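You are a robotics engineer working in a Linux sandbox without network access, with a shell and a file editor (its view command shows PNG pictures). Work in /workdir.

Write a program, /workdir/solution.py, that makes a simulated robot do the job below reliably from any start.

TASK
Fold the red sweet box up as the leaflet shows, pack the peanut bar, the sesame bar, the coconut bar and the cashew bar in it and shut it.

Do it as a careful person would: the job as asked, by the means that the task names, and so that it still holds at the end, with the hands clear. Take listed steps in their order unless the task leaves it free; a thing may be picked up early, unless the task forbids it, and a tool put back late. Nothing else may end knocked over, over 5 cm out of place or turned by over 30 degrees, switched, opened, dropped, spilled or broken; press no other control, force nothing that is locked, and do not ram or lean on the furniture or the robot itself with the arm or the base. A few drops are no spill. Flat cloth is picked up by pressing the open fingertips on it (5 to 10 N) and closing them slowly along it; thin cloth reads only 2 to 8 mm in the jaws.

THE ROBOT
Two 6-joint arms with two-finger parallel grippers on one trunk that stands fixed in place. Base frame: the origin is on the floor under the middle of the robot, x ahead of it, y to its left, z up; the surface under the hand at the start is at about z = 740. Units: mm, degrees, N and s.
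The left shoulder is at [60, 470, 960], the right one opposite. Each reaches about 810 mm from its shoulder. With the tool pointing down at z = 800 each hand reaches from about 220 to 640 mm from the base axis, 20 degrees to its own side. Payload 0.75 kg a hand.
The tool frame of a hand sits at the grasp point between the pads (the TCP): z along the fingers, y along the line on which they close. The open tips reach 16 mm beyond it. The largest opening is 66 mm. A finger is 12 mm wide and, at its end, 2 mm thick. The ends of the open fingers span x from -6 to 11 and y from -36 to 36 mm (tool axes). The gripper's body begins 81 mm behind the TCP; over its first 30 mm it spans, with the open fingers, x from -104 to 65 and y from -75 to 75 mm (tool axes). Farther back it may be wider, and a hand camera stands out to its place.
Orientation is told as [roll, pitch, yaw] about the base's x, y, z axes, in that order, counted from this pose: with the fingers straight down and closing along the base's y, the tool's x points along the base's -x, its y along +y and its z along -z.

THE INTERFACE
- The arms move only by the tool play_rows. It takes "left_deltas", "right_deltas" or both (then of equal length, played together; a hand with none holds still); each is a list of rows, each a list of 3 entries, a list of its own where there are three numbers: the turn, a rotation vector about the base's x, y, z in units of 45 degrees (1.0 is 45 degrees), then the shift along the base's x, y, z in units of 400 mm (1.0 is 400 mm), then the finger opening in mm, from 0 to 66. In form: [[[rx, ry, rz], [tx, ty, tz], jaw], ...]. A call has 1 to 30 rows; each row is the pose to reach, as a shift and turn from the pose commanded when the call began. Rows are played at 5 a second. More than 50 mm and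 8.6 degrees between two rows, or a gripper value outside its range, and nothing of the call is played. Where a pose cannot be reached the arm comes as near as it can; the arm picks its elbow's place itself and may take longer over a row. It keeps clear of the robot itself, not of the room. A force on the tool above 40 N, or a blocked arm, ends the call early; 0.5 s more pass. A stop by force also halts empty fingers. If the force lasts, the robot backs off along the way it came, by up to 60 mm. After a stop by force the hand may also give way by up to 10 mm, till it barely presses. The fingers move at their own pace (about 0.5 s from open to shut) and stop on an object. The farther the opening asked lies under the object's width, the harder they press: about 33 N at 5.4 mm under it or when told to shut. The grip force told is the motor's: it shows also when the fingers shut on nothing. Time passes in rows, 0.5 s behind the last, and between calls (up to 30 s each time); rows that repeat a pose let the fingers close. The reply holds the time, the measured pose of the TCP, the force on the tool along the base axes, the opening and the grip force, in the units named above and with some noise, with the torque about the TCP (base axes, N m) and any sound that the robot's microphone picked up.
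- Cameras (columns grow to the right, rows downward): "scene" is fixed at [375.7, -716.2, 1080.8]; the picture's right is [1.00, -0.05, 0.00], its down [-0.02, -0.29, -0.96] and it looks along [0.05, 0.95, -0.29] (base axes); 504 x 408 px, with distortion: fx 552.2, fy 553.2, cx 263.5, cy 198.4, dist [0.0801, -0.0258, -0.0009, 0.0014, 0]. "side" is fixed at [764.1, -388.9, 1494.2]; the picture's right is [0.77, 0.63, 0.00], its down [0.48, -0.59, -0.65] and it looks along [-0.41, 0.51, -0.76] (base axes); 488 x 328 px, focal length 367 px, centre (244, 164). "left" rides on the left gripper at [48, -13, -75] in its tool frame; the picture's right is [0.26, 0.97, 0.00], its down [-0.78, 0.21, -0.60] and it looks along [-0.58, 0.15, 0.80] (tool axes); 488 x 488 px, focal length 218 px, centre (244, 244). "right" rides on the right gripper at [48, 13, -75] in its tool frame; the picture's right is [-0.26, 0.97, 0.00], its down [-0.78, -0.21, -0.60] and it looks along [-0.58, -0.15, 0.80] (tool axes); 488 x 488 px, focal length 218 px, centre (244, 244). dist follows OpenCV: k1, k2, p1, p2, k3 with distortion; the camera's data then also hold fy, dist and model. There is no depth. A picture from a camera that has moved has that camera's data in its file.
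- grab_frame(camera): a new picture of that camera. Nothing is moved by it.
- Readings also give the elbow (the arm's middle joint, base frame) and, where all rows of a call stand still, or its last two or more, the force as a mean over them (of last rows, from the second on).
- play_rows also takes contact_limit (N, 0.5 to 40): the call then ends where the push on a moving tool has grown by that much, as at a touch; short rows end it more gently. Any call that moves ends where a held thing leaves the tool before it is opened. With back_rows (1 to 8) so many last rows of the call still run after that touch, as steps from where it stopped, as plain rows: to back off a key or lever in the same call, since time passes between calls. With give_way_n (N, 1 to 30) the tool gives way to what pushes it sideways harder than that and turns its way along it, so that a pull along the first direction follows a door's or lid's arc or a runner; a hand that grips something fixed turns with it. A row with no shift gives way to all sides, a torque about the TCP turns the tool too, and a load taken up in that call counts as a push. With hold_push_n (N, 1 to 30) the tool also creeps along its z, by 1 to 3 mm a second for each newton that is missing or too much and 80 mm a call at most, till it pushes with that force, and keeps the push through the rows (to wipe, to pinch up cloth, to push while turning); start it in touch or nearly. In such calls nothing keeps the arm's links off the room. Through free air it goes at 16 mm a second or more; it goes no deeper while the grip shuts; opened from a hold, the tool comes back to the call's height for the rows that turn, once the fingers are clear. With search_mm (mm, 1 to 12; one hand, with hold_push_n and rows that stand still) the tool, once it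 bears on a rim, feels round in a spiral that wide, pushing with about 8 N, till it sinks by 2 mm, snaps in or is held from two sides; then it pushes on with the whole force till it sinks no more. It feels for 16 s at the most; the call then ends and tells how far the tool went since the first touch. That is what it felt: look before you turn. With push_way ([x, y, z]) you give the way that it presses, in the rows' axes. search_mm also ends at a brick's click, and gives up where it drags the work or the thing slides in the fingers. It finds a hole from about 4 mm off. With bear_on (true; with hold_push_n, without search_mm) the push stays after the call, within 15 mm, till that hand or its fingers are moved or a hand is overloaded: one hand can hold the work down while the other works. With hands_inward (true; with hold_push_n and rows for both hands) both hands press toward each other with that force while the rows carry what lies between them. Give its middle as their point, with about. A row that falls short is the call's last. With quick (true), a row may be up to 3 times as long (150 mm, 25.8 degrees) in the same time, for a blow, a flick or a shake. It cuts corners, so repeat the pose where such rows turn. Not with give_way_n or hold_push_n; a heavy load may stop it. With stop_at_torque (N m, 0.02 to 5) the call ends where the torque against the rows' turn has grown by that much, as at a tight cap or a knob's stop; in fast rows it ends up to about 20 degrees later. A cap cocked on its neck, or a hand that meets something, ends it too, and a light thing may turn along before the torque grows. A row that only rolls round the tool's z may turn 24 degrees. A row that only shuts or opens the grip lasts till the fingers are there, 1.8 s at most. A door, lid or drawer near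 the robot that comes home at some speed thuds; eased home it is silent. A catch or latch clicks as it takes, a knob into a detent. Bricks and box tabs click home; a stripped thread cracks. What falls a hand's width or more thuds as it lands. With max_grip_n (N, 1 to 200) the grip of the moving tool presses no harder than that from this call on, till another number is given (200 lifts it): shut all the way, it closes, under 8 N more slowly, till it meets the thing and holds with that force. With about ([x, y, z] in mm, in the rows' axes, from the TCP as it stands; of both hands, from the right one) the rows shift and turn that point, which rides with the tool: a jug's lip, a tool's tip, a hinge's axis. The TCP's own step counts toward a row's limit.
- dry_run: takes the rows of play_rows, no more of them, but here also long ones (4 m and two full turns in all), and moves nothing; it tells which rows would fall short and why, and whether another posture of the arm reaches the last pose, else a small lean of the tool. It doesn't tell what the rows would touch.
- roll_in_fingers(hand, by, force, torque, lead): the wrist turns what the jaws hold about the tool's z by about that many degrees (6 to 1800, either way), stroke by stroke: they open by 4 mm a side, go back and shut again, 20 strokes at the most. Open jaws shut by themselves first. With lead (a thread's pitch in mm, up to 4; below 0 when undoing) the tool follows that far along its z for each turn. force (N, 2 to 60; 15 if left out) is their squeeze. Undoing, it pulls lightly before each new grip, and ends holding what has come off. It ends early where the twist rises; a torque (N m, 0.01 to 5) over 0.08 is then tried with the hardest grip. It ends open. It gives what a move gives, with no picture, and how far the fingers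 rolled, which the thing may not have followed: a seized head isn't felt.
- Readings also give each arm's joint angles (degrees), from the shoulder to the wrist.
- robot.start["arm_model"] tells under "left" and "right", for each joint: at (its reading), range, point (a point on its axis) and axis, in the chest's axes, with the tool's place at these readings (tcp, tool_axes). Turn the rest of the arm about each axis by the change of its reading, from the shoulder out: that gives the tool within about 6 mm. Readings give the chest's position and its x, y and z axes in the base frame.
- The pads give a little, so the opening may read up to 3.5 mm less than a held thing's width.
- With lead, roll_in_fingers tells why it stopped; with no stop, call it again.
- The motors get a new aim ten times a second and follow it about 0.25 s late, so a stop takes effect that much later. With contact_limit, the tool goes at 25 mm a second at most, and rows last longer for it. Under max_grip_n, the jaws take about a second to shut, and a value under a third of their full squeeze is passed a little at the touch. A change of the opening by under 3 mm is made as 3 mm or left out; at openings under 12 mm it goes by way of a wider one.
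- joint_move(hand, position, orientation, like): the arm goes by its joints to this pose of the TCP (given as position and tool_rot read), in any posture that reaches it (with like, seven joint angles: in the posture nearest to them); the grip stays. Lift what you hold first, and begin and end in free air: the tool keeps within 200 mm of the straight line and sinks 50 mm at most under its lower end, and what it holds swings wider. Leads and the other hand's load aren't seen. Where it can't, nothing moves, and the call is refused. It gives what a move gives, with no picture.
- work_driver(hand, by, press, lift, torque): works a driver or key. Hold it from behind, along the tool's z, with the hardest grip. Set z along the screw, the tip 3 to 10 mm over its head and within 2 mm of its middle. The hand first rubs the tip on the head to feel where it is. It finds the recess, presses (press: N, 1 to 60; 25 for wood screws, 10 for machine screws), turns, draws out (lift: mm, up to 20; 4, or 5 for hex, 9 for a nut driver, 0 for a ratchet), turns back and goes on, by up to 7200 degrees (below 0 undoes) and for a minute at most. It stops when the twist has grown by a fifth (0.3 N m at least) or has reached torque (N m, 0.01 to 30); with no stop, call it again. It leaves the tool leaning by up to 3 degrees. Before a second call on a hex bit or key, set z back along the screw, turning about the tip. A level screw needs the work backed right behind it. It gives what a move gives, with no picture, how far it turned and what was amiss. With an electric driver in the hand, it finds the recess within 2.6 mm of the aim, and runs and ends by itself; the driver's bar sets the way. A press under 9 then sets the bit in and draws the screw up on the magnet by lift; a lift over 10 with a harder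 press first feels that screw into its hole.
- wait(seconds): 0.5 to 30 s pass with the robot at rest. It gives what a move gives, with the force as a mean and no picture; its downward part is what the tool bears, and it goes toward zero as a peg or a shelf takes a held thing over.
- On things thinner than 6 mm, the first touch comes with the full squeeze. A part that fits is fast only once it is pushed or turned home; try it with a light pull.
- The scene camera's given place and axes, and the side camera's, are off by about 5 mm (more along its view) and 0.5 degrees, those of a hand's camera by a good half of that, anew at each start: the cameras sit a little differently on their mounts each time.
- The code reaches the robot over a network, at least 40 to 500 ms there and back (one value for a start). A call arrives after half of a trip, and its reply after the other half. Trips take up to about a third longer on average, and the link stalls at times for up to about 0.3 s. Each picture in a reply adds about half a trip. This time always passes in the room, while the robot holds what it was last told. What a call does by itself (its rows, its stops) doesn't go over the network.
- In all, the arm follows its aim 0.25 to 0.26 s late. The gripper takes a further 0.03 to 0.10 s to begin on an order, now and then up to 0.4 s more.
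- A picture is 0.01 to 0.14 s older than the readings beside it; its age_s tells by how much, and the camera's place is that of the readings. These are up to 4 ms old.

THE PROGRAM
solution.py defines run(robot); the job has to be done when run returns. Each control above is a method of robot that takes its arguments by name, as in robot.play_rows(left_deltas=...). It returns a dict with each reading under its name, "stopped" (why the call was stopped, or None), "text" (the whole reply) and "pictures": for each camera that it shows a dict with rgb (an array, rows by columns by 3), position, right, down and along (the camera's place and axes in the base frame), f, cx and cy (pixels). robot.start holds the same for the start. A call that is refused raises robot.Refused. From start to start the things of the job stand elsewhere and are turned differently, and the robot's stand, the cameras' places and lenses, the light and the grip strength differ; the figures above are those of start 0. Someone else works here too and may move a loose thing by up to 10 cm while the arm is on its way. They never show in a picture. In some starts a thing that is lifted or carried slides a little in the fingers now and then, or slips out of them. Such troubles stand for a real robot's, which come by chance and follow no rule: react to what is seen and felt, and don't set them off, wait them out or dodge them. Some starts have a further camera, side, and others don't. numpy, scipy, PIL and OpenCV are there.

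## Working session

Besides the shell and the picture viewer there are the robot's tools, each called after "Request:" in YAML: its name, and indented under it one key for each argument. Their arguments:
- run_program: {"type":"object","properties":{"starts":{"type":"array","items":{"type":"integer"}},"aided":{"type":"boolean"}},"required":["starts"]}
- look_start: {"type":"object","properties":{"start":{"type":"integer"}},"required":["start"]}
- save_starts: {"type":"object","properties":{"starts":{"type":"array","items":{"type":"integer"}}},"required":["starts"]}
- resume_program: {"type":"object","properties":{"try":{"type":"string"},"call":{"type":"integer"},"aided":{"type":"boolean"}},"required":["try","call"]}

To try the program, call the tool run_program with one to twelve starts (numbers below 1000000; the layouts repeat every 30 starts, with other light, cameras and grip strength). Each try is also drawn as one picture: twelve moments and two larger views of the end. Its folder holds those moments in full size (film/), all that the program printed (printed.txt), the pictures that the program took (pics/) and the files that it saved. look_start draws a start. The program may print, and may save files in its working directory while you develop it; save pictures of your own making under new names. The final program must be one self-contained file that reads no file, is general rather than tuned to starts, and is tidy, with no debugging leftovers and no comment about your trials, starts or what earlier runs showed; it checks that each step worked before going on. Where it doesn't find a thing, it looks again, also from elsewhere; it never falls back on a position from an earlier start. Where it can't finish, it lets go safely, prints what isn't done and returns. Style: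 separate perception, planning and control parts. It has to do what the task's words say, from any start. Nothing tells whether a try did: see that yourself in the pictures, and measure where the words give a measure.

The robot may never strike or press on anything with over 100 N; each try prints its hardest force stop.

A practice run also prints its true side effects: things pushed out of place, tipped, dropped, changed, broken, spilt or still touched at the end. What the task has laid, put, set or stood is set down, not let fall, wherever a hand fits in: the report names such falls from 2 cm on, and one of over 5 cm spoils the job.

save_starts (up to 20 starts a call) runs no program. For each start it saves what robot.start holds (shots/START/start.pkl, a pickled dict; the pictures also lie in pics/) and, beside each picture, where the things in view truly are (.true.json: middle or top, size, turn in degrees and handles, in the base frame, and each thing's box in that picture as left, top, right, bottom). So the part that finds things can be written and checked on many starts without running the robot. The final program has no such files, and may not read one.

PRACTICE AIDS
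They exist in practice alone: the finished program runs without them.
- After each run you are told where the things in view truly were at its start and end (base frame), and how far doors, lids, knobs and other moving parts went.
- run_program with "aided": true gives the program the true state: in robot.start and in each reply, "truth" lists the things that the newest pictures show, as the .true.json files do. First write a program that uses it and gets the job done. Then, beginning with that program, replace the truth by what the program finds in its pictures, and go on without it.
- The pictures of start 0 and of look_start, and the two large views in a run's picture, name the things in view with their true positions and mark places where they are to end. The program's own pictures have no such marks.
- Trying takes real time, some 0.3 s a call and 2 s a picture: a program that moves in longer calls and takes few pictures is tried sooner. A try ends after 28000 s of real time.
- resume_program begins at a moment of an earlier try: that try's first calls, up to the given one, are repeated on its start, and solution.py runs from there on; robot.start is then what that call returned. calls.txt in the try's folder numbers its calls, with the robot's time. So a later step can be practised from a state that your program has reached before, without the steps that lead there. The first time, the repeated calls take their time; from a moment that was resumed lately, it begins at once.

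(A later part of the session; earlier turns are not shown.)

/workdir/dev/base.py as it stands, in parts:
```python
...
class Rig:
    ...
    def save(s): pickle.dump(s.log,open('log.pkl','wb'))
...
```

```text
truly, parts that move: red sweet box left side turns from 90 (shut) to 0 (open) degrees: 0 at the start, 0 to 147.3 on the way, 89.3 at the end; red sweet box left front ear turns from 90 (shut) to 0 (open) degrees: -0 at the start, -31.3 to 135.7 on the way, 89.5 at the end; red sweet box left back ear turns from 90 (shut) to 0 (open) degrees: 0 at the start, -31.2 to 135.7 on the way, 89.3 at the end; red sweet box front wall turns from 90 (shut) to 0 (open) degrees: -0 at the start, -0.1 to 90.7 on the way, 89.3 at the end; red sweet box back wall turns from 90 (shut) to 0 (open) degrees: -0 at the start, -0.1 to 90.7 on the way, 87 at the end; red sweet box wall top turns from 90 (shut) to 0 (open) degrees: -0 at the start, -0 to 94.1 on the way, 90.7 at the end; red sweet box inner wall turns from 90 (shut) to 0 (open) degrees: 0 at the start, 0 to 128.1 on the way, 88.3 at the end; red sweet box left lid wing turns from 90 (shut) to 0 (open) degrees: 0 at the start, -0.3 to 158.2 on the way, 92.4 at the end
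The box is folded, packed and shut.

start 142: the program ran to its end; ended at 1613 s after 682 calls; force stops 0; side effects: none; picture: runs/072_start142/film.png
truly, at the start (base frame, mm): red sweet box middle [367.0, -60.0, 741.0], turned -74.0 degrees; peanut bar middle [573.0, 140.0, 748.0], turned 95.0 degrees; red sweet box inside top [368.0, -60.0, 743.0], turned -74.0 degrees; sesame bar middle [425.0, 207.0, 748.0], turned -116.0 degrees; coconut bar middle [319.0, -379.0, 748.0], turned 85.0 degrees; cashew bar middle [394.0, -279.0, 748.0], turned -164.0 degrees; red sweet box right front ear middle [320.0, -201.0, 741.0], turned to -0.0 degrees (shut 90.0, open 0.0); red sweet box right side middle [401.0, -177.0, 741.0], turned to 0.0 degrees (shut 90.0, open 0.0); red sweet box left side middle [332.0, 57.0, 741.0], turned to 0.0 degrees (shut 90.0, open 0.0); red sweet box right back ear middle [481.0, -154.0, 741.0], turned to 0.0 degrees (shut 90.0, open 0.0); red sweet box left back ear middle [411.0, 80.0, 741.0], turned to 0.0 degrees (shut 90.0, open 0.0); red sweet box front wall middle [287.0, -84.0, 741.0], turned to -0.0 degrees (shut 90.0, open 0.0); red sweet box wall top middle [264.0, -91.0, 741.0], turned to -0.0 degrees (shut 90.0, open 0.0); red sweet box left front ear middle [251.0, 33.0, 741.0], turned to -0.0 degrees (shut 90.0, open 0.0); red sweet box inner wall middle [242.0, -97.0, 741.0], turned to 0.0 degrees (shut 90.0, open 0.0); red sweet box back wall middle [447.0, -37.0, 741.0], turned to -0.0 degrees (shut 90.0, open 0.0)
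truly, at the end (base frame, mm): red sweet box middle [340.0, 1.0, 741.0], turned -172.0 degrees; peanut bar middle [407.0, 13.0, 751.0], turned 101.0 degrees; red sweet box inside top [340.0, -1.0, 743.0], turned -172.0 degrees; sesame bar middle [362.0, 1.0, 751.0], turned -83.0 degrees; coconut bar middle [322.0, -6.0, 751.0], turned 97.0 degrees; cashew bar middle [278.0, -11.0, 751.0], turned -82.0 degrees; red sweet box wall top middle [331.0, 60.0, 783.0], turned to 90.4 degrees (shut 90.0, open 0.0); red sweet box front wall middle [331.0, 63.0, 762.0], turned to 89.3 degrees (shut 90.0, open 0.0); red sweet box back wall middle [349.0, -62.0, 762.0], turned to 87.0 degrees (shut 90.0, open 0.0); white dumpling middle [320.0, 362.0, 759.0], turned -51.0 degrees; red sweet box inner wall middle [332.0, 56.0, 762.0], turned to 88.6 degrees (shut 90.0, open 0.0); red sweet box left front ear middle [407.0, 70.0, 762.0], turned to 89.5 degrees (shut 90.0, open 0.0); red sweet box right back ear middle [271.0, -69.0, 762.0], turned to 89.3 degrees (shut 90.0, open 0.0); white dumpling middle [378.0, 364.0, 759.0], turned 52.0 degrees; red sweet box lid flap middle [333.0, 52.0, 763.0], turned to 84.7 degrees (shut 90.0, open 0.0); yellow dumpling middle [436.0, 362.0, 759.0], turned 123.0 degrees
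truly, parts that move: red sweet box right front ear turns from 90 (shut) to 0 (open) degrees: -0 at the start, -28.7 to 135.9 on the way, 89.5 at the end; red sweet box right side turns from 90 (shut) to 0 (open) degrees: 0 at the start, 0 to 146.7 on the way, 89.4 at the end; red sweet box left side turns from 90 (shut) to 0 (open) degrees: 0 at the start, 0 to 148.3 on the way, 89.4 at the end; red sweet box right back ear turns from 90 (shut) to 0 (open) degrees: 0 at the start, -28.6 to 136.1 on the way, 89.3 at the end; red sweet box left back ear turns from 90 (shut) to 0 (open) degrees: 0 at the start, -35.7 to 135.5 on the way, 89.3 at the end; red sweet box front wall turns from 90 (shut) to 0 (open) degrees: -0 at the start, -0.1 to 90.7 on the way, 89.3 at the end; red sweet box wall top turns from 90 (shut) to 0 (open) degrees: -0 at the start, -0 to 93.9 on the way, 90.4 at the end; red sweet box left front ear turns from 90 (shut) to 0 (open) degrees: -0 at the start, -35.7 to 136.3 on the way, 89.5 at the end
The box is folded, packed and shut.

start 147: the program ran to its end; ended at 1591 s after 687 calls; force stops 0; side effects: none; picture: runs/072_start147/film.png
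truly, at the start (base frame, mm): red sweet box middle [351.0, -10.0, 741.0], turned -83.0 degrees; peanut bar middle [474.0, 266.0, 748.0], turned 141.0 degrees; red sweet box inside top [352.0, -10.0, 743.0], turned -83.0 degrees; sesame bar middle [295.0, 314.0, 748.0], turned 171.0 degrees; coconut bar middle [263.0, -213.0, 748.0], turned -154.0 degrees; cashew bar middle [411.0, -240.0, 748.0], turned -114.0 degrees; red sweet box right side middle [365.0, -132.0, 741.0], turned to 0.0 degrees (shut 90.0, open 0.0); red sweet box left side middle [336.0, 111.0, 741.0], turned to 0.0 degrees (shut 90.0, open 0.0); red sweet box right front ear middle [280.0, -141.0, 741.0], turned to -0.0 degrees (shut 90.0, open 0.0); red sweet box left front ear middle [252.0, 101.0, 741.0], turned to -0.0 degrees (shut 90.0, open 0.0); red sweet box front wall middle [268.0, -20.0, 741.0], turned to -0.0 degrees (shut 90.0, open 0.0); red sweet box right back ear middle [447.0, -122.0, 741.0], turned to 0.0 degrees (shut 90.0, open 0.0); red sweet box left back ear middle [418.0, 120.0, 741.0], turned to 0.0 degrees (shut 90.0, open 0.0); red sweet box wall top middle [244.0, -23.0, 741.0], turned to -0.0 degrees (shut 90.0, open 0.0); red sweet box back wall middle [433.0, -1.0, 741.0], turned to -0.0 degrees (shut 90.0, open 0.0); red sweet box inner wall middle [221.0, -25.0, 741.0], turned to 0.0 degrees (shut 90.0, open 0.0)
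truly, at the end (base frame, mm): red sweet box middle [333.0, -6.0, 741.0], turned -172.0 degrees; peanut bar middle [401.0, 3.0, 751.0], turned 97.0 degrees; red sweet box inside top [334.0, -8.0, 743.0], turned -172.0 degrees; sesame bar middle [361.0, -2.0, 751.0], turned -76.0 degrees; coconut bar middle [322.0, -13.0, 751.0], turned 95.0 degrees; cashew bar middle [273.0, -18.0, 751.0], turned -82.0 degrees; red sweet box wall top middle [325.0, 53.0, 783.0], turned to 89.5 degrees (shut 90.0, open 0.0); red sweet box front wall middle [325.0, 56.0, 762.0], turned to 89.3 degrees (shut 90.0, open 0.0); red sweet box back wall middle [342.0, -69.0, 762.0], turned to 87.1 degrees (shut 90.0, open 0.0); red sweet box inner wall middle [326.0, 49.0, 762.0], turned to 89.5 degrees (shut 90.0, open 0.0); red sweet box right back ear middle [264.0, -76.0, 762.0], turned to 89.3 degrees (shut 90.0, open 0.0); red sweet box left front ear middle [400.0, 63.0, 762.0], turned to 89.5 degrees (shut 90.0, open 0.0); red sweet box lid flap middle [326.0, 45.0, 761.0], turned to 84.2 degrees (shut 90.0, open 0.0); red sweet box right front ear middle [250.0, 42.0, 762.0], turned to 89.5 degrees (shut 90.0, open 0.0); red sweet box left back ear middle [419.0, -54.0, 762.0], turned to 89.3 degrees (shut 90.0, open 0.0); red sweet box lid middle [334.0, -13.0, 780.0], turned to 95.2 degrees (shut 90.0, open 0.0)
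truly, parts that move: red sweet box right side turns from 90 (shut) to 0 (open) degrees: 0 at the start, 0 to 147.4 on the way, 89.5 at the end; red sweet box left side turns from 90 (shut) to 0 (open) degrees: 0 at the start, 0 to 151.2 on the way, 89.5 at the end; red sweet box right front ear turns from 90 (shut) to 0 (open) degrees: -0 at the start, -32 to 135.4 on the way, 89.5 at the end; red sweet box left front ear turns from 90 (shut) to 0 (open) degrees: -0 at the start, -47.5 to 136.7 on the way, 89.5 at the end; red sweet box front wall turns from 90 (shut) to 0 (open) degrees: -0 at the start, -0.1 to 90.9 on the way, 89.3 at the end; red sweet box right back ear turns from 90 (shut) to 0 (open) degrees: 0 at the start, -32 to 135.8 on the way, 89.3 at the end; red sweet box left back ear turns from 90 (shut) to 0 (open) degrees: 0 at the start, -47.4 to 136.2 on the way, 89.3 at the end; red sweet box wall top turns from 90 (shut) to 0 (open) degrees: -0 at the start, -0 to 93.8 on the way, 89.5 at the end
The box is folded, packed and shut.

start 152: the program ran to its end; ended at 1413 s after 683 calls; force stops 0; side effects: none; picture: runs/072_start152/film.png
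truly, at the start (base frame, mm): red sweet box middle [380.0, -21.0, 741.0], turned -91.0 degrees; peanut bar middle [338.0, 253.0, 748.0], turned -105.0 degrees; red sweet box inside top [381.0, -21.0, 743.0], turned -91.0 degrees; sesame bar middle [489.0, 210.0, 748.0], turned 85.0 degrees; coconut bar middle [281.0, -263.0, 748.0], turned 62.0 degrees; cashew bar middle [376.0, -287.0, 748.0], turned 52.0 degrees; red sweet box left front ear middle [298.0, 103.0, 741.0], turned to -0.0 degrees (shut 90.0, open 0.0); red sweet box left side middle [383.0, 101.0, 741.0], turned to 0.0 degrees (shut 90.0, open 0.0); red sweet box right side middle [377.0, -143.0, 741.0], turned to 0.0 degrees (shut 90.0, open 0.0); red sweet box left back ear middle [465.0, 98.0, 741.0], turned to 0.0 degrees (shut 90.0, open 0.0); red sweet box front wall middle [296.0, -19.0, 741.0], turned to -0.0 degrees (shut 90.0, open 0.0); red sweet box wall top middle [273.0, -19.0, 741.0], turned to -0.0 degrees (shut 90.0, open 0.0); red sweet box right front ear middle [292.0, -141.0, 741.0], turned to -0.0 degrees (shut 90.0, open 0.0); red sweet box right back ear middle [459.0, -145.0, 741.0], turned to 0.0 degrees (shut 90.0, open 0.0); red sweet box inner wall middle [249.0, -18.0, 741.0], turned to 0.0 degrees (shut 90.0, open 0.0); red sweet box back wall middle [463.0, -23.0, 741.0], turned to -0.0 degrees (shut 90.0, open 0.0)
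truly, at the end (base frame, mm): red sweet box middle [341.0, 3.0, 741.0], turned -173.0 degrees; peanut bar middle [410.0, 10.0, 751.0], turned -86.0 degrees; red sweet box inside top [342.0, 1.0, 743.0], turned -173.0 degrees; sesame bar middle [368.0, 4.0, 751.0], turned 96.0 degrees; coconut bar middle [324.0, -2.0, 751.0], turned 98.0 degrees; cashew bar middle [279.0, -10.0, 751.0], turned 97.0 degrees; red sweet box wall top middle [334.0, 62.0, 783.0], turned to 88.5 degrees (shut 90.0, open 0.0); red sweet box front wall middle [334.0, 66.0, 762.0], turned to 89.3 degrees (shut 90.0, open 0.0); red sweet box back wall middle [349.0, -60.0, 762.0], turned to 87.0 degrees (shut 90.0, open 0.0); red sweet box inner wall middle [335.0, 58.0, 763.0], turned to 90.6 degrees (shut 90.0, open 0.0); red sweet box lid flap middle [335.0, 54.0, 764.0], turned to 85.2 degrees (shut 90.0, open 0.0); red sweet box left front ear middle [410.0, 71.0, 762.0], turned to 89.5 degrees (shut 90.0, open 0.0); red sweet box right back ear middle [271.0, -65.0, 762.0], turned to 89.3 degrees (shut 90.0, open 0.0); red sweet box right front ear middle [259.0, 53.0, 762.0], turned to 89.5 degrees (shut 90.0, open 0.0); red sweet box left back ear middle [427.0, -46.0, 762.0], turned to 89.3 degrees (shut 90.0, open 0.0); red sweet box lid middle [342.0, -4.0, 781.0], turned to 94.2 degrees (shut 90.0, open 0.0)
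truly, parts that move: red sweet box left front ear turns from 90 (shut) to 0 (open) degrees: -0 at the start, -33.4 to 135.7 on the way, 89.5 at the end; red sweet box left side turns from 90 (shut) to 0 (open) degrees: 0 at the start, 0 to 147.7 on the way, 89.3 at the end; red sweet box right side turns from 90 (shut) to 0 (open) degrees: 0 at the start, 0 to 146.5 on the way, 90 at the end; red sweet box left back ear turns from 90 (shut) to 0 (open) degrees: 0 at the start, -33.4 to 135 on the way, 89.3 at the end; red sweet box front wall turns from 90 (shut) to 0 (open) degrees: -0 at the start, -0.1 to 91.1 on the way, 89.3 at the end; red sweet box wall top turns from 90 (shut) to 0 (open) degrees: -0 at the start, -0 to 93.8 on the way, 88.5 at the end; red sweet box right front ear turns from 90 (shut) to 0 (open) degrees: -0 at the start, -28 to 135.9 on the way, 89.5 at the end; red sweet box right back ear turns from 90 (shut) to 0 (open) degrees: 0 at the start, -27.9 to 135.8 on the way, 89.3 at the end
The box is folded, packed and shut.

start 160: the program ran to its end; ended at 1684 s after 801 calls; force stops 0; side effects: none; picture: runs/072_start160/film.png
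truly, at the start (base frame, mm): red sweet box middle [439.0, -52.0, 742.0], turned 24.0 degrees; peanut bar middle [255.0, 286.0, 748.0], turned -76.0 degrees; red sweet box inside top [438.0, -51.0, 743.0], turned 24.0 degrees; sesame bar middle [358.0, 290.0, 748.0], turned -111.0 degrees; coconut bar middle [302.0, -238.0, 748.0], turned -32.0 degrees; cashew bar middle [592.0, -232.0, 748.0], turned -11.0 degrees; red sweet box lid middle [373.0, 95.0, 742.0], turned to 0.0 degrees (shut 90.0, open 0.0); red sweet box lid flap middle [343.0, 162.0, 742.0], turned to -0.0 degrees (shut 90.0, open 0.0); red sweet box left lid wing middle [270.0, 52.0, 742.0], turned to 0.0 degrees (shut 90.0, open 0.0); red sweet box left front ear middle [362.0, -179.0, 742.0], turned to -0.0 degrees (shut 90.0, open 0.0); red sweet box left side middle [327.0, -102.0, 742.0], turned to -0.0 degrees (shut 90.0, open 0.0); red sweet box back wall middle [405.0, 24.0, 742.0], turned to -0.0 degrees (shut 90.0, open 0.0); red sweet box left back ear middle [294.0, -26.0, 742.0], turned to 0.0 degrees (shut 90.0, open 0.0); red sweet box right lid wing middle [475.0, 143.0, 742.0], turned to 0.0 degrees (shut 90.0, open 0.0); red sweet box front wall middle [473.0, -128.0, 742.0], turned to -0.0 degrees (shut 90.0, open 0.0); red sweet box wall top middle [483.0, -150.0, 742.0], turned to 0.0 degrees (shut 90.0, open 0.0)
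truly, at the end (base frame, mm): red sweet box middle [334.0, 7.0, 741.0], turned -172.0 degrees; peanut bar middle [393.0, 6.0, 751.0], turned 93.0 degrees; red sweet box inside top [334.0, 5.0, 743.0], turned -172.0 degrees; sesame bar middle [356.0, 8.0, 751.0], turned -83.0 degrees; cashew bar middle [274.0, -3.0, 751.0], turned 98.0 degrees; red sweet box wall top middle [326.0, 66.0, 783.0], turned to 89.4 degrees (shut 90.0, open 0.0); red sweet box front wall middle [325.0, 69.0, 762.0], turned to 89.2 degrees (shut 90.0, open 0.0); red sweet box back wall middle [343.0, -56.0, 762.0], turned to 87.1 degrees (shut 90.0, open 0.0); red sweet box inner wall middle [326.0, 62.0, 763.0], turned to 89.7 degrees (shut 90.0, open 0.0); red sweet box right back ear middle [265.0, -63.0, 762.0], turned to 89.3 degrees (shut 90.0, open 0.0); red sweet box left front ear middle [401.0, 76.0, 762.0], turned to 89.5 degrees (shut 90.0, open 0.0); red sweet box lid flap middle [327.0, 58.0, 763.0], turned to 84.9 degrees (shut 90.0, open 0.0); red sweet box right front ear middle [251.0, 56.0, 762.0], turned to 89.5 degrees (shut 90.0, open 0.0); red sweet box left back ear middle [420.0, -41.0, 762.0], turned to 89.3 degrees (shut 90.0, open 0.0); red sweet box lid middle [335.0, 0.0, 781.0], turned to 94.6 degrees (shut 90.0, open 0.0); white dumpling middle [328.0, 414.0, 759.0], turned 52.0 degrees
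truly, parts that move: red sweet box lid turns from 90 (shut) to 0 (open) degrees: 0 at the start, 0 to 94.6 on the way, 94.6 at the end; red sweet box lid flap turns from 90 (shut) to 0 (open) degrees: -0 at the start, -14.9 to 107.9 on the way, 84.9 at the end; red sweet box left lid wing turns from 90 (shut) to 0 (open) degrees: 0 at the start, 0 to 160.6 on the way, 91.1 at the end; red sweet box left front ear turns from 90 (shut) to 0 (open) degrees: -0 at the start, -27.8 to 136.4 on the way, 89.5 at the end; red sweet box left side turns from 90 (shut) to 0 (open) degrees: -0 at the start, -0 to 146 on the way, 89.3 at the end; red sweet box back wall turns from 90 (shut) to 0 (open) degrees: -0 at the start, -0.1 to 90.7 on the way, 87.1 at the end; red sweet box left back ear turns from 90 (shut) to 0 (open) degrees: 0 at the start, -27.8 to 134.6 on the way, 89.3 at the end; red sweet box right lid wing turns from 90 (shut) to 0 (open) degrees: 0 at the start, -0.6 to 158.8 on the way, 89 at the end
The box is folded, packed and shut.

start 133: the program ran to its end; ended at 1443 s after 734 calls; force stops 0; side effects: none; picture: runs/072_start133/film.png
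truly, at the start (base frame, mm): red sweet box middle [322.0, 28.0, 741.0], turned -119.0 degrees; peanut bar middle [273.0, 272.0, 748.0], turned -132.0 degrees; red sweet box inside top [324.0, 27.0, 743.0], turned -119.0 degrees; sesame bar middle [438.0, 254.0, 748.0], turned 137.0 degrees; coconut bar middle [405.0, -242.0, 748.0], turned 150.0 degrees; cashew bar middle [490.0, -215.0, 748.0], turned -82.0 degrees; red sweet box left side middle [382.0, 135.0, 741.0], turned to 0.0 degrees (shut 90.0, open 0.0); red sweet box left front ear middle [308.0, 176.0, 741.0], turned to -0.0 degrees (shut 90.0, open 0.0); red sweet box left back ear middle [454.0, 94.0, 741.0], turned to 0.0 degrees (shut 90.0, open 0.0); red sweet box right back ear middle [334.0, -119.0, 741.0], turned to 0.0 degrees (shut 90.0, open 0.0); red sweet box right side middle [262.0, -78.0, 741.0], turned to 0.0 degrees (shut 90.0, open 0.0); red sweet box right lid wing middle [410.0, -150.0, 741.0], turned to 0.0 degrees (shut 90.0, open 0.0); red sweet box back wall middle [395.0, -13.0, 741.0], turned to -0.0 degrees (shut 90.0, open 0.0); red sweet box front wall middle [250.0, 69.0, 741.0], turned to -0.0 degrees (shut 90.0, open 0.0); red sweet box lid middle [463.0, -51.0, 741.0], turned to -0.0 degrees (shut 90.0, open 0.0); red sweet box wall top middle [229.0, 81.0, 741.0], turned to -0.0 degrees (shut 90.0, open 0.0)
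truly, at the end (base frame, mm): red sweet box middle [344.0, -3.0, 741.0], turned -8.0 degrees; peanut bar middle [278.0, 12.0, 751.0], turned -97.0 degrees; red sweet box inside top [344.0, -1.0, 743.0], turned -8.0 degrees; sesame bar middle [322.0, 3.0, 751.0], turned 81.0 degrees; coconut bar middle [363.0, 0.0, 751.0], turned -101.0 degrees; cashew bar middle [407.0, -8.0, 751.0], turned -97.0 degrees; red sweet box wall top middle [335.0, -62.0, 783.0], turned to 89.1 degrees (shut 90.0, open 0.0); red sweet box front wall middle [335.0, -65.0, 762.0], turned to 89.3 degrees (shut 90.0, open 0.0); red sweet box back wall middle [353.0, 60.0, 762.0], turned to 87.0 degrees (shut 90.0, open 0.0); red sweet box inner wall middle [336.0, -58.0, 763.0], turned to 89.9 degrees (shut 90.0, open 0.0); red sweet box left back ear middle [275.0, 67.0, 762.0], turned to 89.3 degrees (shut 90.0, open 0.0); red sweet box lid flap middle [337.0, -53.0, 763.0], turned to 85.0 degrees (shut 90.0, open 0.0); red sweet box right front ear middle [411.0, -72.0, 762.0], turned to 89.5 degrees (shut 90.0, open 0.0); red sweet box left front ear middle [260.0, -51.0, 762.0], turned to 89.5 degrees (shut 90.0, open 0.0); red sweet box right back ear middle [430.0, 45.0, 762.0], turned to 89.3 degrees (shut 90.0, open 0.0); red sweet box lid middle [345.0, 4.0, 781.0], turned to 94.4 degrees (shut 90.0, open 0.0)
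truly, parts that move: red sweet box left side turns from 90 (shut) to 0 (open) degrees: 0 at the start, 0 to 154.6 on the way, 90 at the end; red sweet box left front ear turns from 90 (shut) to 0 (open) degrees: -0 at the start, -59.1 to 135.6 on the way, 89.5 at the end; red sweet box left back ear turns from 90 (shut) to 0 (open) degrees: 0 at the start, -59.1 to 136 on the way, 89.3 at the end; red sweet box right back ear turns from 90 (shut) to 0 (open) degrees: 0 at the start, -28.8 to 136.3 on the way, 89.3 at the end; red sweet box right side turns from 90 (shut) to 0 (open) degrees: 0 at the start, 0 to 146.7 on the way, 89.3 at the end; red sweet box right lid wing turns from 90 (shut) to 0 (open) degrees: 0 at the start, -0.2 to 164.8 on the way, 96 at the end; red sweet box back wall turns from 90 (shut) to 0 (open) degrees: -0 at the start, -0.2 to 90.7 on the way, 87 at the end; red sweet box front wall turns from 90 (shut) to 0 (open) degrees: -0 at the start, -0.1 to 90.7 on the way, 89.3 at the end
Trouble in move_bar: the coconut bar slipped from the fingers
The box is folded, packed and shut.

start 136: the program ran to its end; ended at 1987 s after 835 calls; force stops 2, the hardest at 46 N; side effects: none; picture: runs/072_start136/film.png
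truly, at the start (base frame, mm): red sweet box middle [354.0, 118.0, 741.0], turned -117.0 degrees; peanut bar middle [350.0, 354.0, 748.0], turned -126.0 degrees; red sweet box inside top [356.0, 118.0, 743.0], turned -117.0 degrees; sesame bar middle [484.0, 291.0, 748.0], turned -177.0 degrees; coconut bar middle [344.0, -213.0, 748.0], turned 170.0 degrees; cashew bar middle [346.0, -130.0, 748.0], turned -176.0 degrees; red sweet box left side middle [409.0, 227.0, 741.0], turned to 0.0 degrees (shut 90.0, open 0.0); red sweet box left front ear middle [333.0, 265.0, 741.0], turned to -0.0 degrees (shut 90.0, open 0.0); yellow dumpling middle [436.0, 512.0, 759.0], turned 123.0 degrees; red sweet box right back ear middle [373.0, -28.0, 741.0], turned to 0.0 degrees (shut 90.0, open 0.0); yellow dumpling middle [493.0, 513.0, 759.0], turned 42.0 degrees; white dumpling middle [378.0, 514.0, 759.0], turned 52.0 degrees; red sweet box left back ear middle [483.0, 190.0, 741.0], turned to 0.0 degrees (shut 90.0, open 0.0); red sweet box right side middle [299.0, 9.0, 741.0], turned to 0.0 degrees (shut 90.0, open 0.0); red sweet box right lid wing middle [450.0, -55.0, 741.0], turned to 0.0 degrees (shut 90.0, open 0.0); white dumpling middle [320.0, 512.0, 759.0], turned -51.0 degrees
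truly, at the end (base frame, mm): red sweet box middle [349.0, -1.0, 741.0], turned -2.0 degrees; peanut bar middle [286.0, 2.0, 751.0], turned -92.0 degrees; red sweet box inside top [349.0, 1.0, 743.0], turned -2.0 degrees; sesame bar middle [324.0, 3.0, 751.0], turned 83.0 degrees; coconut bar middle [364.0, -2.0, 751.0], turned 82.0 degrees; cashew bar middle [412.0, -2.0, 751.0], turned -92.0 degrees; red sweet box wall top middle [346.0, -61.0, 783.0], turned to 89.7 degrees (shut 90.0, open 0.0); red sweet box front wall middle [346.0, -64.0, 762.0], turned to 89.3 degrees (shut 90.0, open 0.0); red sweet box back wall middle [351.0, 63.0, 762.0], turned to 86.9 degrees (shut 90.0, open 0.0); red sweet box inner wall middle [346.0, -57.0, 762.0], turned to 89.3 degrees (shut 90.0, open 0.0); red sweet box lid flap middle [347.0, -52.0, 765.0], turned to 85.7 degrees (shut 90.0, open 0.0); red sweet box left back ear middle [273.0, 61.0, 762.0], turned to 89.3 degrees (shut 90.0, open 0.0); red sweet box left front ear middle [270.0, -57.0, 762.0], turned to 89.5 degrees (shut 90.0, open 0.0); red sweet box right front ear middle [422.0, -63.0, 762.0], turned to 89.5 degrees (shut 90.0, open 0.0); red sweet box right back ear middle [429.0, 55.0, 762.0], turned to 89.3 degrees (shut 90.0, open 0.0); red sweet box lid middle [349.0, 6.0, 782.0], turned to 93.6 degrees (shut 90.0, open 0.0)
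truly, parts that move: red sweet box left side turns from 90 (shut) to 0 (open) degrees: 0 at the start, 0 to 152.6 on the way, 89.3 at the end; red sweet box left front ear turns from 90 (shut) to 0 (open) degrees: -0 at the start, -52.5 to 140.3 on the way, 89.5 at the end; red sweet box right back ear turns from 90 (shut) to 0 (open) degrees: 0 at the start, -26.7 to 136.8 on the way, 89.3 at the end; red sweet box left back ear turns from 90 (shut) to 0 (open) degrees: 0 at the start, -52.4 to 137.1 on the way, 89.3 at the end; red sweet box right side turns from 90 (shut) to 0 (open) degrees: 0 at the start, 0 to 145.5 on the way, 89.3 at the end; red sweet box right lid wing turns from 90 (shut) to 0 (open) degrees: 0 at the start, -0.7 to 168.9 on the way, 96.4 at the end; red sweet box right front ear turns from 90 (shut) to 0 (open) degrees: -0 at the start, -26.7 to 136.4 on the way, 89.5 at the end; red sweet box inner wall turns from 90 (shut) to 0 (open) degrees: 0 at the start, 0 to 127.8 on the way, 89.3 at the end
Trouble in park: the cashew bar slipped from the fingers
Trouble in raise_side: stopped in row 3 (left hand): the force on the tool passed its limit at 46 N (the readings are from after the stop); the commanded pose is now the measured one
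Trouble in fold_ears: stopped in row 2 (left hand): the force on the tool passed its limit at 40 N (the readings are from after the stop); the commanded pose is now the measured one
The box is folded, packed and shut.

start 141: the program ran to its end; ended at 1405 s after 702 calls; force stops 1, the hardest at 44 N; side effects: none; picture: runs/072_start141/film.png
truly, at the start (base frame, mm): red sweet box middle [370.0, 122.0, 741.0], turned -96.0 degrees; peanut bar middle [363.0, 367.0, 748.0], turned 115.0 degrees; red sweet box inside top [371.0, 122.0, 743.0], turned -96.0 degrees; sesame bar middle [544.0, 317.0, 748.0], turned 98.0 degrees; coconut bar middle [533.0, -137.0, 748.0], turned -133.0 degrees; cashew bar middle [328.0, -146.0, 748.0], turned 170.0 degrees; red sweet box right side middle [358.0, 1.0, 741.0], turned to 0.0 degrees (shut 90.0, open 0.0); red sweet box right front ear middle [273.0, 9.0, 741.0], turned to -0.0 degrees (shut 90.0, open 0.0); red sweet box right back ear middle [440.0, -7.0, 741.0], turned to 0.0 degrees (shut 90.0, open 0.0); red sweet box right lid wing middle [522.0, -5.0, 741.0], turned to 0.0 degrees (shut 90.0, open 0.0); red sweet box front wall middle [287.0, 131.0, 741.0], turned to -0.0 degrees (shut 90.0, open 0.0); red sweet box back wall middle [453.0, 114.0, 741.0], turned to -0.0 degrees (shut 90.0, open 0.0); red sweet box wall top middle [263.0, 133.0, 741.0], turned to -0.0 degrees (shut 90.0, open 0.0); red sweet box inner wall middle [240.0, 135.0, 741.0], turned to 0.0 degrees (shut 90.0, open 0.0); red sweet box left side middle [382.0, 244.0, 741.0], turned to 0.0 degrees (shut 90.0, open 0.0); red sweet box left front ear middle [297.0, 252.0, 741.0], turned to -0.0 degrees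 (shut 90.0, open 0.0)
truly, at the end (base frame, mm): red sweet box middle [334.0, 0.0, 741.0], turned -7.0 degrees; peanut bar middle [272.0, 14.0, 751.0], turned 83.0 degrees; red sweet box inside top [334.0, 2.0, 743.0], turned -7.0 degrees; sesame bar middle [307.0, 8.0, 751.0], turned 81.0 degrees; cashew bar middle [396.0, -5.0, 751.0], turned 83.0 degrees; red sweet box wall top middle [326.0, -59.0, 783.0], turned to 89.2 degrees (shut 90.0, open 0.0); red sweet box back wall middle [342.0, 63.0, 762.0], turned to 87.1 degrees (shut 90.0, open 0.0); red sweet box front wall middle [326.0, -62.0, 762.0], turned to 89.3 degrees (shut 90.0, open 0.0); red sweet box inner wall middle [327.0, -55.0, 763.0], turned to 89.8 degrees (shut 90.0, open 0.0); red sweet box left back ear middle [264.0, 69.0, 762.0], turned to 89.3 degrees (shut 90.0, open 0.0); red sweet box right front ear middle [402.0, -69.0, 762.0], turned to 89.5 degrees (shut 90.0, open 0.0); red sweet box lid flap middle [327.0, -51.0, 762.0], turned to 84.5 degrees (shut 90.0, open 0.0); red sweet box left front ear middle [251.0, -49.0, 762.0], turned to 89.5 degrees (shut 90.0, open 0.0); red sweet box right back ear middle [419.0, 49.0, 762.0], turned to 89.3 degrees (shut 90.0, open 0.0); red sweet box lid middle [335.0, 7.0, 780.0], turned to 94.9 degrees (shut 90.0, open 0.0); red sweet box left lid wing middle [239.0, 17.0, 765.0], turned to 93.6 degrees (shut 90.0, open 0.0)
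truly, parts that move: red sweet box right side turns from 90 (shut) to 0 (open) degrees: 0 at the start, 0 to 149.9 on the way, 89.4 at the end; red sweet box right front ear turns from 90 (shut) to 0 (open) degrees: -0 at the start, -42.4 to 135.8 on the way, 89.5 at the end; red sweet box right back ear turns from 90 (shut) to 0 (open) degrees: 0 at the start, -42.4 to 135.9 on the way, 89.3 at the end; red sweet box right lid wing turns from 90 (shut) to 0 (open) degrees: 0 at the start, -0.1 to 170.3 on the way, 92.5 at the end; red sweet box front wall turns from 90 (shut) to 0 (open) degrees: -0 at the start, -0.1 to 90.7 on the way, 89.3 at the end; red sweet box back wall turns from 90 (shut) to 0 (open) degrees: -0 at the start, -0.1 to 90.7 on the way, 87.1 at the end; red sweet box wall top turns from 90 (shut) to 0 (open) degrees: -0 at the start, -0 to 94 on the way, 89.2 at the end; red sweet box inner wall turns from 90 (shut) to 0 (open) degrees: 0 at the start, 0 to 129.3 on the way, 89.8 at the end
Trouble in break_edge: stopped in row 4 (left hand): the force on the tool passed its limit at 44 N (the readings are from after the stop); the commanded pose is now the measured one
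The box is folded, packed and shut.

start 143: the program ran to its end; ended at 1664 s after 694 calls; force stops 1, the hardest at 40 N; side effects: none; picture: runs/072_start143/film.png
truly, at the start (base frame, mm): red sweet box middle [305.0, 6.0, 741.0], turned -121.0 degrees; peanut bar middle [573.0, 299.0, 748.0], turned 36.0 degrees; red sweet box inside top [306.0, 5.0, 743.0], turned -121.0 degrees; sesame bar middle [274.0, 286.0, 748.0], turned 118.0 degrees; coconut bar middle [321.0, -261.0, 748.0], turned -129.0 degrees; cashew bar middle [513.0, -170.0, 751.0], turned -12.0 degrees; red sweet box left front ear middle [296.0, 155.0, 741.0], turned to -0.0 degrees (shut 90.0, open 0.0); red sweet box left side middle [368.0, 111.0, 741.0], turned to -0.0 degrees (shut 90.0, open 0.0); red sweet box front wall middle [234.0, 50.0, 741.0], turned to -0.0 degrees (shut 90.0, open 0.0); red sweet box wall top middle [213.0, 62.0, 741.0], turned to 0.0 degrees (shut 90.0, open 0.0); red sweet box inner wall middle [193.0, 74.0, 741.0], turned to 0.0 degrees (shut 90.0, open 0.0); red sweet box left back ear middle [439.0, 68.0, 741.0], turned to 0.0 degrees (shut 90.0, open 0.0); red sweet box right side middle [241.0, -98.0, 741.0], turned to 0.0 degrees (shut 90.0, open 0.0); red sweet box right back ear middle [312.0, -141.0, 741.0], turned to 0.0 degrees (shut 90.0, open 0.0); red sweet box back wall middle [376.0, -37.0, 741.0], turned to 0.0 degrees (shut 90.0, open 0.0); red sweet box right front ear middle [169.0, -54.0, 741.0], turned to 0.0 degrees (shut 90.0, open 0.0)
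truly, at the end (base frame, mm): red sweet box middle [339.0, 3.0, 741.0], turned -172.0 degrees; peanut bar middle [402.0, 12.0, 751.0], turned -83.0 degrees; red sweet box inside top [339.0, 1.0, 743.0], turned -172.0 degrees; sesame bar middle [362.0, 4.0, 751.0], turned -82.0 degrees; coconut bar middle [328.0, -2.0, 751.0], turned -82.0 degrees; cashew bar middle [278.0, -8.0, 751.0], turned 97.0 degrees; red sweet box wall top middle [331.0, 62.0, 783.0], turned to 86.6 degrees (shut 90.0, open 0.0); red sweet box front wall middle [330.0, 65.0, 762.0], turned to 89.3 degrees (shut 90.0, open 0.0); red sweet box back wall middle [348.0, -60.0, 762.0], turned to 87.0 degrees (shut 90.0, open 0.0); red sweet box inner wall middle [331.0, 58.0, 763.0], turned to 92.4 degrees (shut 90.0, open 0.0); red sweet box lid flap middle [332.0, 53.0, 764.0], turned to 85.5 degrees (shut 90.0, open 0.0); red sweet box left front ear middle [406.0, 72.0, 762.0], turned to 89.5 degrees (shut 90.0, open 0.0); red sweet box right back ear middle [270.0, -67.0, 762.0], turned to 89.3 degrees (shut 90.0, open 0.0); red sweet box left back ear middle [425.0, -45.0, 762.0], turned to 89.3 degrees (shut 90.0, open 0.0); red sweet box lid middle [340.0, -4.0, 781.0], turned to 93.9 degrees (shut 90.0, open 0.0); red sweet box right lid wing middle [245.0, -15.0, 766.0], turned to 94.9 degrees (shut 90.0, open 0.0)
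truly, parts that move: red sweet box left front ear turns from 90 (shut) to 0 (open) degrees: -0 at the start, -43.6 to 136 on the way, 89.5 at the end; red sweet box left side turns from 90 (shut) to 0 (open) degrees: -0 at the start, -0 to 150.3 on the way, 89.2 at the end; red sweet box front wall turns from 90 (shut) to 0 (open) degrees: -0 at the start, -0.1 to 90.8 on the way, 89.3 at the end; red sweet box wall top turns from 90 (shut) to 0 (open) degrees: 0 at the start, 0 to 92.3 on the way, 86.6 at the end; red sweet box inner wall turns from 90 (shut) to 0 (open) degrees: 0 at the start, 0 to 132.2 on the way, 92.4 at the end; red sweet box left back ear turns from 90 (shut) to 0 (open) degrees: 0 at the start, -43.6 to 135.4 on the way, 89.3 at the end; red sweet box right side turns from 90 (shut) to 0 (open) degrees: 0 at the start, 0 to 144.8 on the way, 90.1 at the end; red sweet box right back ear turns from 90 (shut) to 0 (open) degrees: 0 at the start, -24.7 to 135.2 on the way, 89.3 at the end
Trouble in lock_front: stopped in row 3 (right hand): the force on the tool passed its limit at 40 N (the readings are from after the stop); the commanded pose is now the measured one
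The box is folded, packed and shut.

start 148: the program ran to its end; ended at 1487 s after 691 calls; force stops 0; side effects: none; picture: runs/072_start148/film.png
truly, at the start (base frame, mm): red sweet box middle [345.0, 120.0, 741.0], turned -85.0 degrees; peanut bar middle [269.0, 333.0, 748.0], turned 171.0 degrees; red sweet box inside top [347.0, 121.0, 743.0], turned -85.0 degrees; sesame bar middle [532.0, 318.0, 748.0], turned -118.0 degrees; coconut bar middle [284.0, -104.0, 748.0], turned 104.0 degrees; cashew bar middle [482.0, -112.0, 748.0], turned 136.0 degrees; red sweet box left back ear middle [416.0, 249.0, 741.0], turned to 0.0 degrees (shut 90.0, open 0.0); red sweet box left lid wing middle [498.0, 247.0, 741.0], turned to 0.0 degrees (shut 90.0, open 0.0); red sweet box left side middle [334.0, 242.0, 741.0], turned to 0.0 degrees (shut 90.0, open 0.0); red sweet box back wall middle [428.0, 128.0, 741.0], turned to -0.0 degrees (shut 90.0, open 0.0); red sweet box lid middle [506.0, 135.0, 741.0], turned to -0.0 degrees (shut 90.0, open 0.0); red sweet box right front ear middle [271.0, -9.0, 741.0], turned to -0.0 degrees (shut 90.0, open 0.0); red sweet box left front ear middle [249.0, 234.0, 741.0], turned to 0.0 degrees (shut 90.0, open 0.0); yellow dumpling middle [436.0, 562.0, 759.0], turned 123.0 degrees; red sweet box right side middle [356.0, -1.0, 741.0], turned to 0.0 degrees (shut 90.0, open 0.0); yellow dumpling middle [493.0, 563.0, 759.0], turned 42.0 degrees
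truly, at the end (base frame, mm): red sweet box middle [339.0, -7.0, 741.0], turned -7.0 degrees; peanut bar middle [274.0, 2.0, 751.0], turned 83.0 degrees; red sweet box inside top [340.0, -6.0, 743.0], turned -7.0 degrees; sesame bar middle [312.0, 1.0, 751.0], turned -102.0 degrees; coconut bar middle [350.0, -6.0, 751.0], turned 77.0 degrees; cashew bar middle [401.0, -14.0, 751.0], turned 82.0 degrees; red sweet box wall top middle [332.0, -66.0, 783.0], turned to 88.7 degrees (shut 90.0, open 0.0); red sweet box front wall middle [332.0, -70.0, 762.0], turned to 89.2 degrees (shut 90.0, open 0.0); red sweet box back wall middle [347.0, 56.0, 762.0], turned to 87.8 degrees (shut 90.0, open 0.0); red sweet box inner wall middle [332.0, -63.0, 763.0], turned to 90.4 degrees (shut 90.0, open 0.0); red sweet box left back ear middle [269.0, 61.0, 762.0], turned to 89.3 degrees (shut 90.0, open 0.0); red sweet box lid flap middle [333.0, -58.0, 763.0], turned to 85.7 degrees (shut 90.0, open 0.0); red sweet box right front ear middle [408.0, -76.0, 762.0], turned to 89.5 degrees (shut 90.0, open 0.0); red sweet box left front ear middle [257.0, -57.0, 762.0], turned to 89.5 degrees (shut 90.0, open 0.0); red sweet box right back ear middle [425.0, 42.0, 762.0], turned to 89.3 degrees (shut 90.0, open 0.0); red sweet box lid middle [340.0, -1.0, 781.0], turned to 93.9 degrees (shut 90.0, open 0.0)
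truly, parts that move: red sweet box left back ear turns from 90 (shut) to 0 (open) degrees: 0 at the start, -31.3 to 135.4 on the way, 89.3 at the end; red sweet box left lid wing turns from 90 (shut) to 0 (open) degrees: 0 at the start, -0.1 to 160 on the way, 94.2 at the end; red sweet box left side turns from 90 (shut) to 0 (open) degrees: 0 at the start, 0 to 147.3 on the way, 89.3 at the end; red sweet box back wall turns from 90 (shut) to 0 (open) degrees: -0 at the start, -0.2 to 90.7 on the way, 87.8 at the end; red sweet box lid turns from 90 (shut) to 0 (open) degrees: -0 at the start, -0 to 93.9 on the way, 93.9 at the end; red sweet box right front ear turns from 90 (shut) to 0 (open) degrees: -0 at the start, -35.3 to 135.4 on the way, 89.5 at the end; red sweet box left front ear turns from 90 (shut) to 0 (open) degrees: 0 at the start, -31.4 to 136.2 on the way, 89.5 at the end; red sweet box right side turns from 90 (shut) to 0 (open) degrees: 0 at the start, 0 to 148.2 on the way, 89.3 at the end
The box is folded, packed and shut.
```

```bash
cd /workdir; python3 - <<'E'
from PIL import Image, ImageDraw
import glob,os
S=[134,137,140,142,147,152,160,133,136,141,143,148]
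M=Image.new('RGB',(4*336,3*272))
for k,s in enumerate(S):
    f=sorted(glob.glob(f'/workdir/runs/072_start{s}/film/*.png'))[-1]
    im=Image.open(f).convert('RGB').resize((336,272)); ImageDraw.Draw(im).text((4,4),str(s),fill=(255,255,0))
    M.paste(im,(k%4*336,k//4*272))
M.save('/workdir/tmp/ends.png')
M=Image.new('RGB',(4*330,3*330))
for r,s in enumerate((140,141,160)):
    fs=sorted(glob.glob(f'/workdir/runs/072_start{s}/pics/*.png'),key=lambda f:int(os.path.basename(f).split('_')[0]))
    fs=[f for f in fs if 'scene' not in f][-13:-9]
    for c,f in enumerate(fs):
        im=Image.open(f).convert('RGB').resize((330,330)); ImageDraw.Draw(im).text((4,4),f'{s} '+os.path.basename(f),fill=(255,255,0))
        M.paste(im,(c*330,r*330))
M.save('/workdir/tmp/in.png')
E
grep -n "clicked" src/*.py | cut -c1-160
for s in 143 147; do echo; echo $s; awk '{printf "%s", ($4=="wait"?"W":($4=="grab_frame"?"g":"."))}' runs/072_start$s/calls.txt | fold -w 200; done
```

```text
src/30_control.py:161:        self.holds, self.clicked = {}, False
src/30_control.py:310:        self.clicked |= "click" in self.reply["text"]
src/60_folds.py:229:            heard = rig.clicked
src/70_job.py:198:            if skills.rig.clicked:

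143
..gg..gg..ggg..ggg..ggg.gg.....gg....gg..ggg.gg......gg....g.ggg.gg..........gg..ggg.gg..........W..gg..ggg.gg...........W..gg..ggg.gg........W...gg..ggg.gg.......W...gg..ggg.gg.........W....gg.......
..W...gg..ggg.gg.........W....gg.........W...gg..ggg.gg......g..ggg.gg......W...gg..ggg.gg.........W.W..g.gg..gg..........W..g.gg..gg.....................................g.gg.....W.W.W...gg..ggg.gg...
....W..gg..ggg.gg...............W..g.gg...gg.......g..ggg.gg.......W..g.gg...........W..g.gg......W..g.gg...............W..g.gg..gg.........W...gg..ggg.gg.....gg....g.ggg.gg.....gg......g.ggg.gg....gg
......g.ggg.gg....gg....g.ggg.gg.......W.g.gg........................g.ggg.........W...gg..ggg
147
..gg..gg..ggg..ggg..ggg.gg......gg.....gg..ggg.gg....gg......g.ggg.gg..........gg..ggg.gg............W..gg..ggg.gg..........W..gg..ggg.gg.......W...gg..ggg.gg........W...gg..ggg.gg.........W....gg....
....W...gg..ggg.gg.........W....gg..........W...gg..ggg.gg.......g..ggg.gg.........W...gg..ggg.gg........W.W..g.gg..gg..........W..g.gg..gg.....................................g.gg......W.W.W.W.....W.
.gg..ggg.gg...............W..g.gg...gg.......g..ggg.gg........W..g.gg............W..g.gg......W..g.gg..........W..g.gg..gg........W...gg..ggg.gg.gg........gg....g.ggg.gg......gg......g.ggg.gg....gg...
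.g.ggg.gg....gg......g.ggg.gg........W.g.gg...................g.ggg.........W...gg..ggg
```

View /workdir/tmp/ends.png

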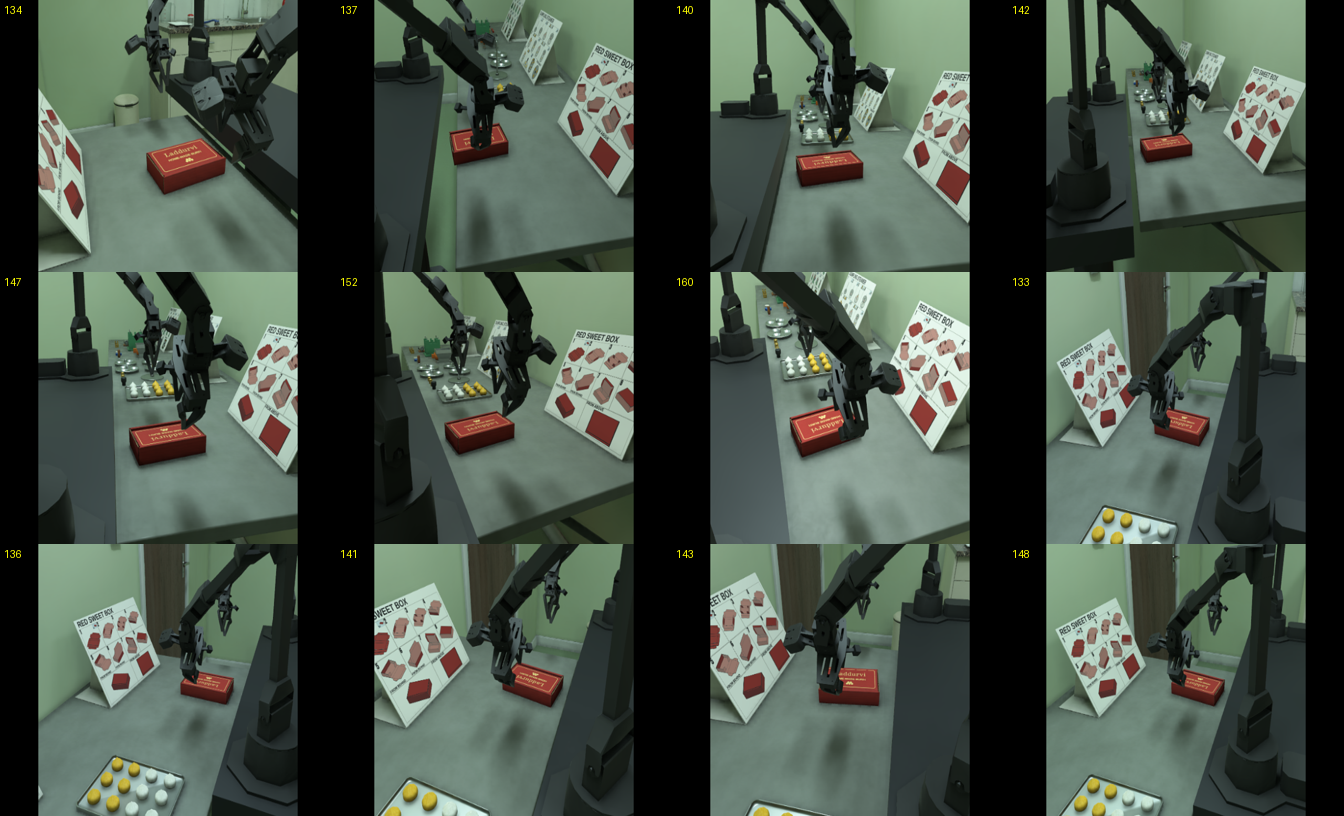

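View /workdir/tmp/in.png

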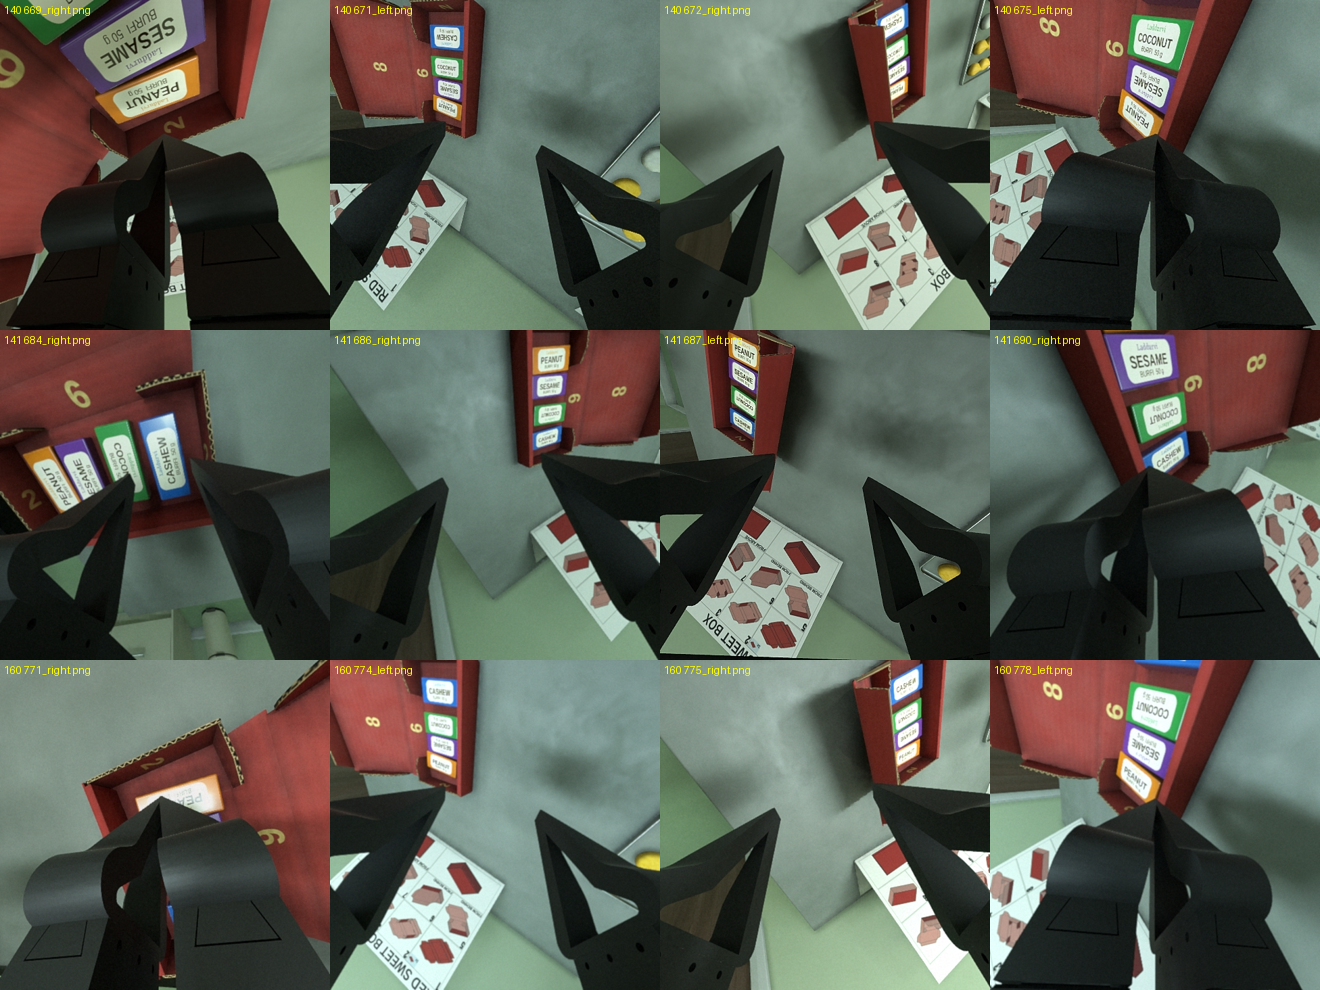

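```bash
cd /workdir; cmp solution.py runs/072_start148/solution.py && cmp solution.py runs/071_start119/solution.py && echo "solution.py is the file that ran in both batches"; grep -H Trouble runs/07[12]_start*/printed.txt | cut -c1-150
```

```text
solution.py is the file that ran in both batches
runs/071_start123/printed.txt:Trouble in park: the coconut bar slipped from the fingers
runs/071_start128/printed.txt:Trouble in move_bar: the cashew bar slipped from the fingers
runs/071_start144/printed.txt:Trouble in break_edge: stopped in row 4 (left hand): the force on the tool passed its limit at 42 N (the readings are fr
runs/072_start133/printed.txt:Trouble in move_bar: the coconut bar slipped from the fingers
runs/072_start136/printed.txt:Trouble in park: the cashew bar slipped from the fingers
runs/072_start136/printed.txt:Trouble in raise_side: stopped in row 3 (left hand): the force on the tool passed its limit at 46 N (the readings are fr
runs/072_start136/printed.txt:Trouble in fold_ears: stopped in row 2 (left hand): the force on the tool passed its limit at 40 N (the readings are fro
runs/072_start141/printed.txt:Trouble in break_edge: stopped in row 4 (left hand): the force on the tool passed its limit at 44 N (the readings are fr
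runs/072_start143/printed.txt:Trouble in lock_front: stopped in row 3 (right hand): the force on the tool passed its limit at 40 N (the readings are f
```

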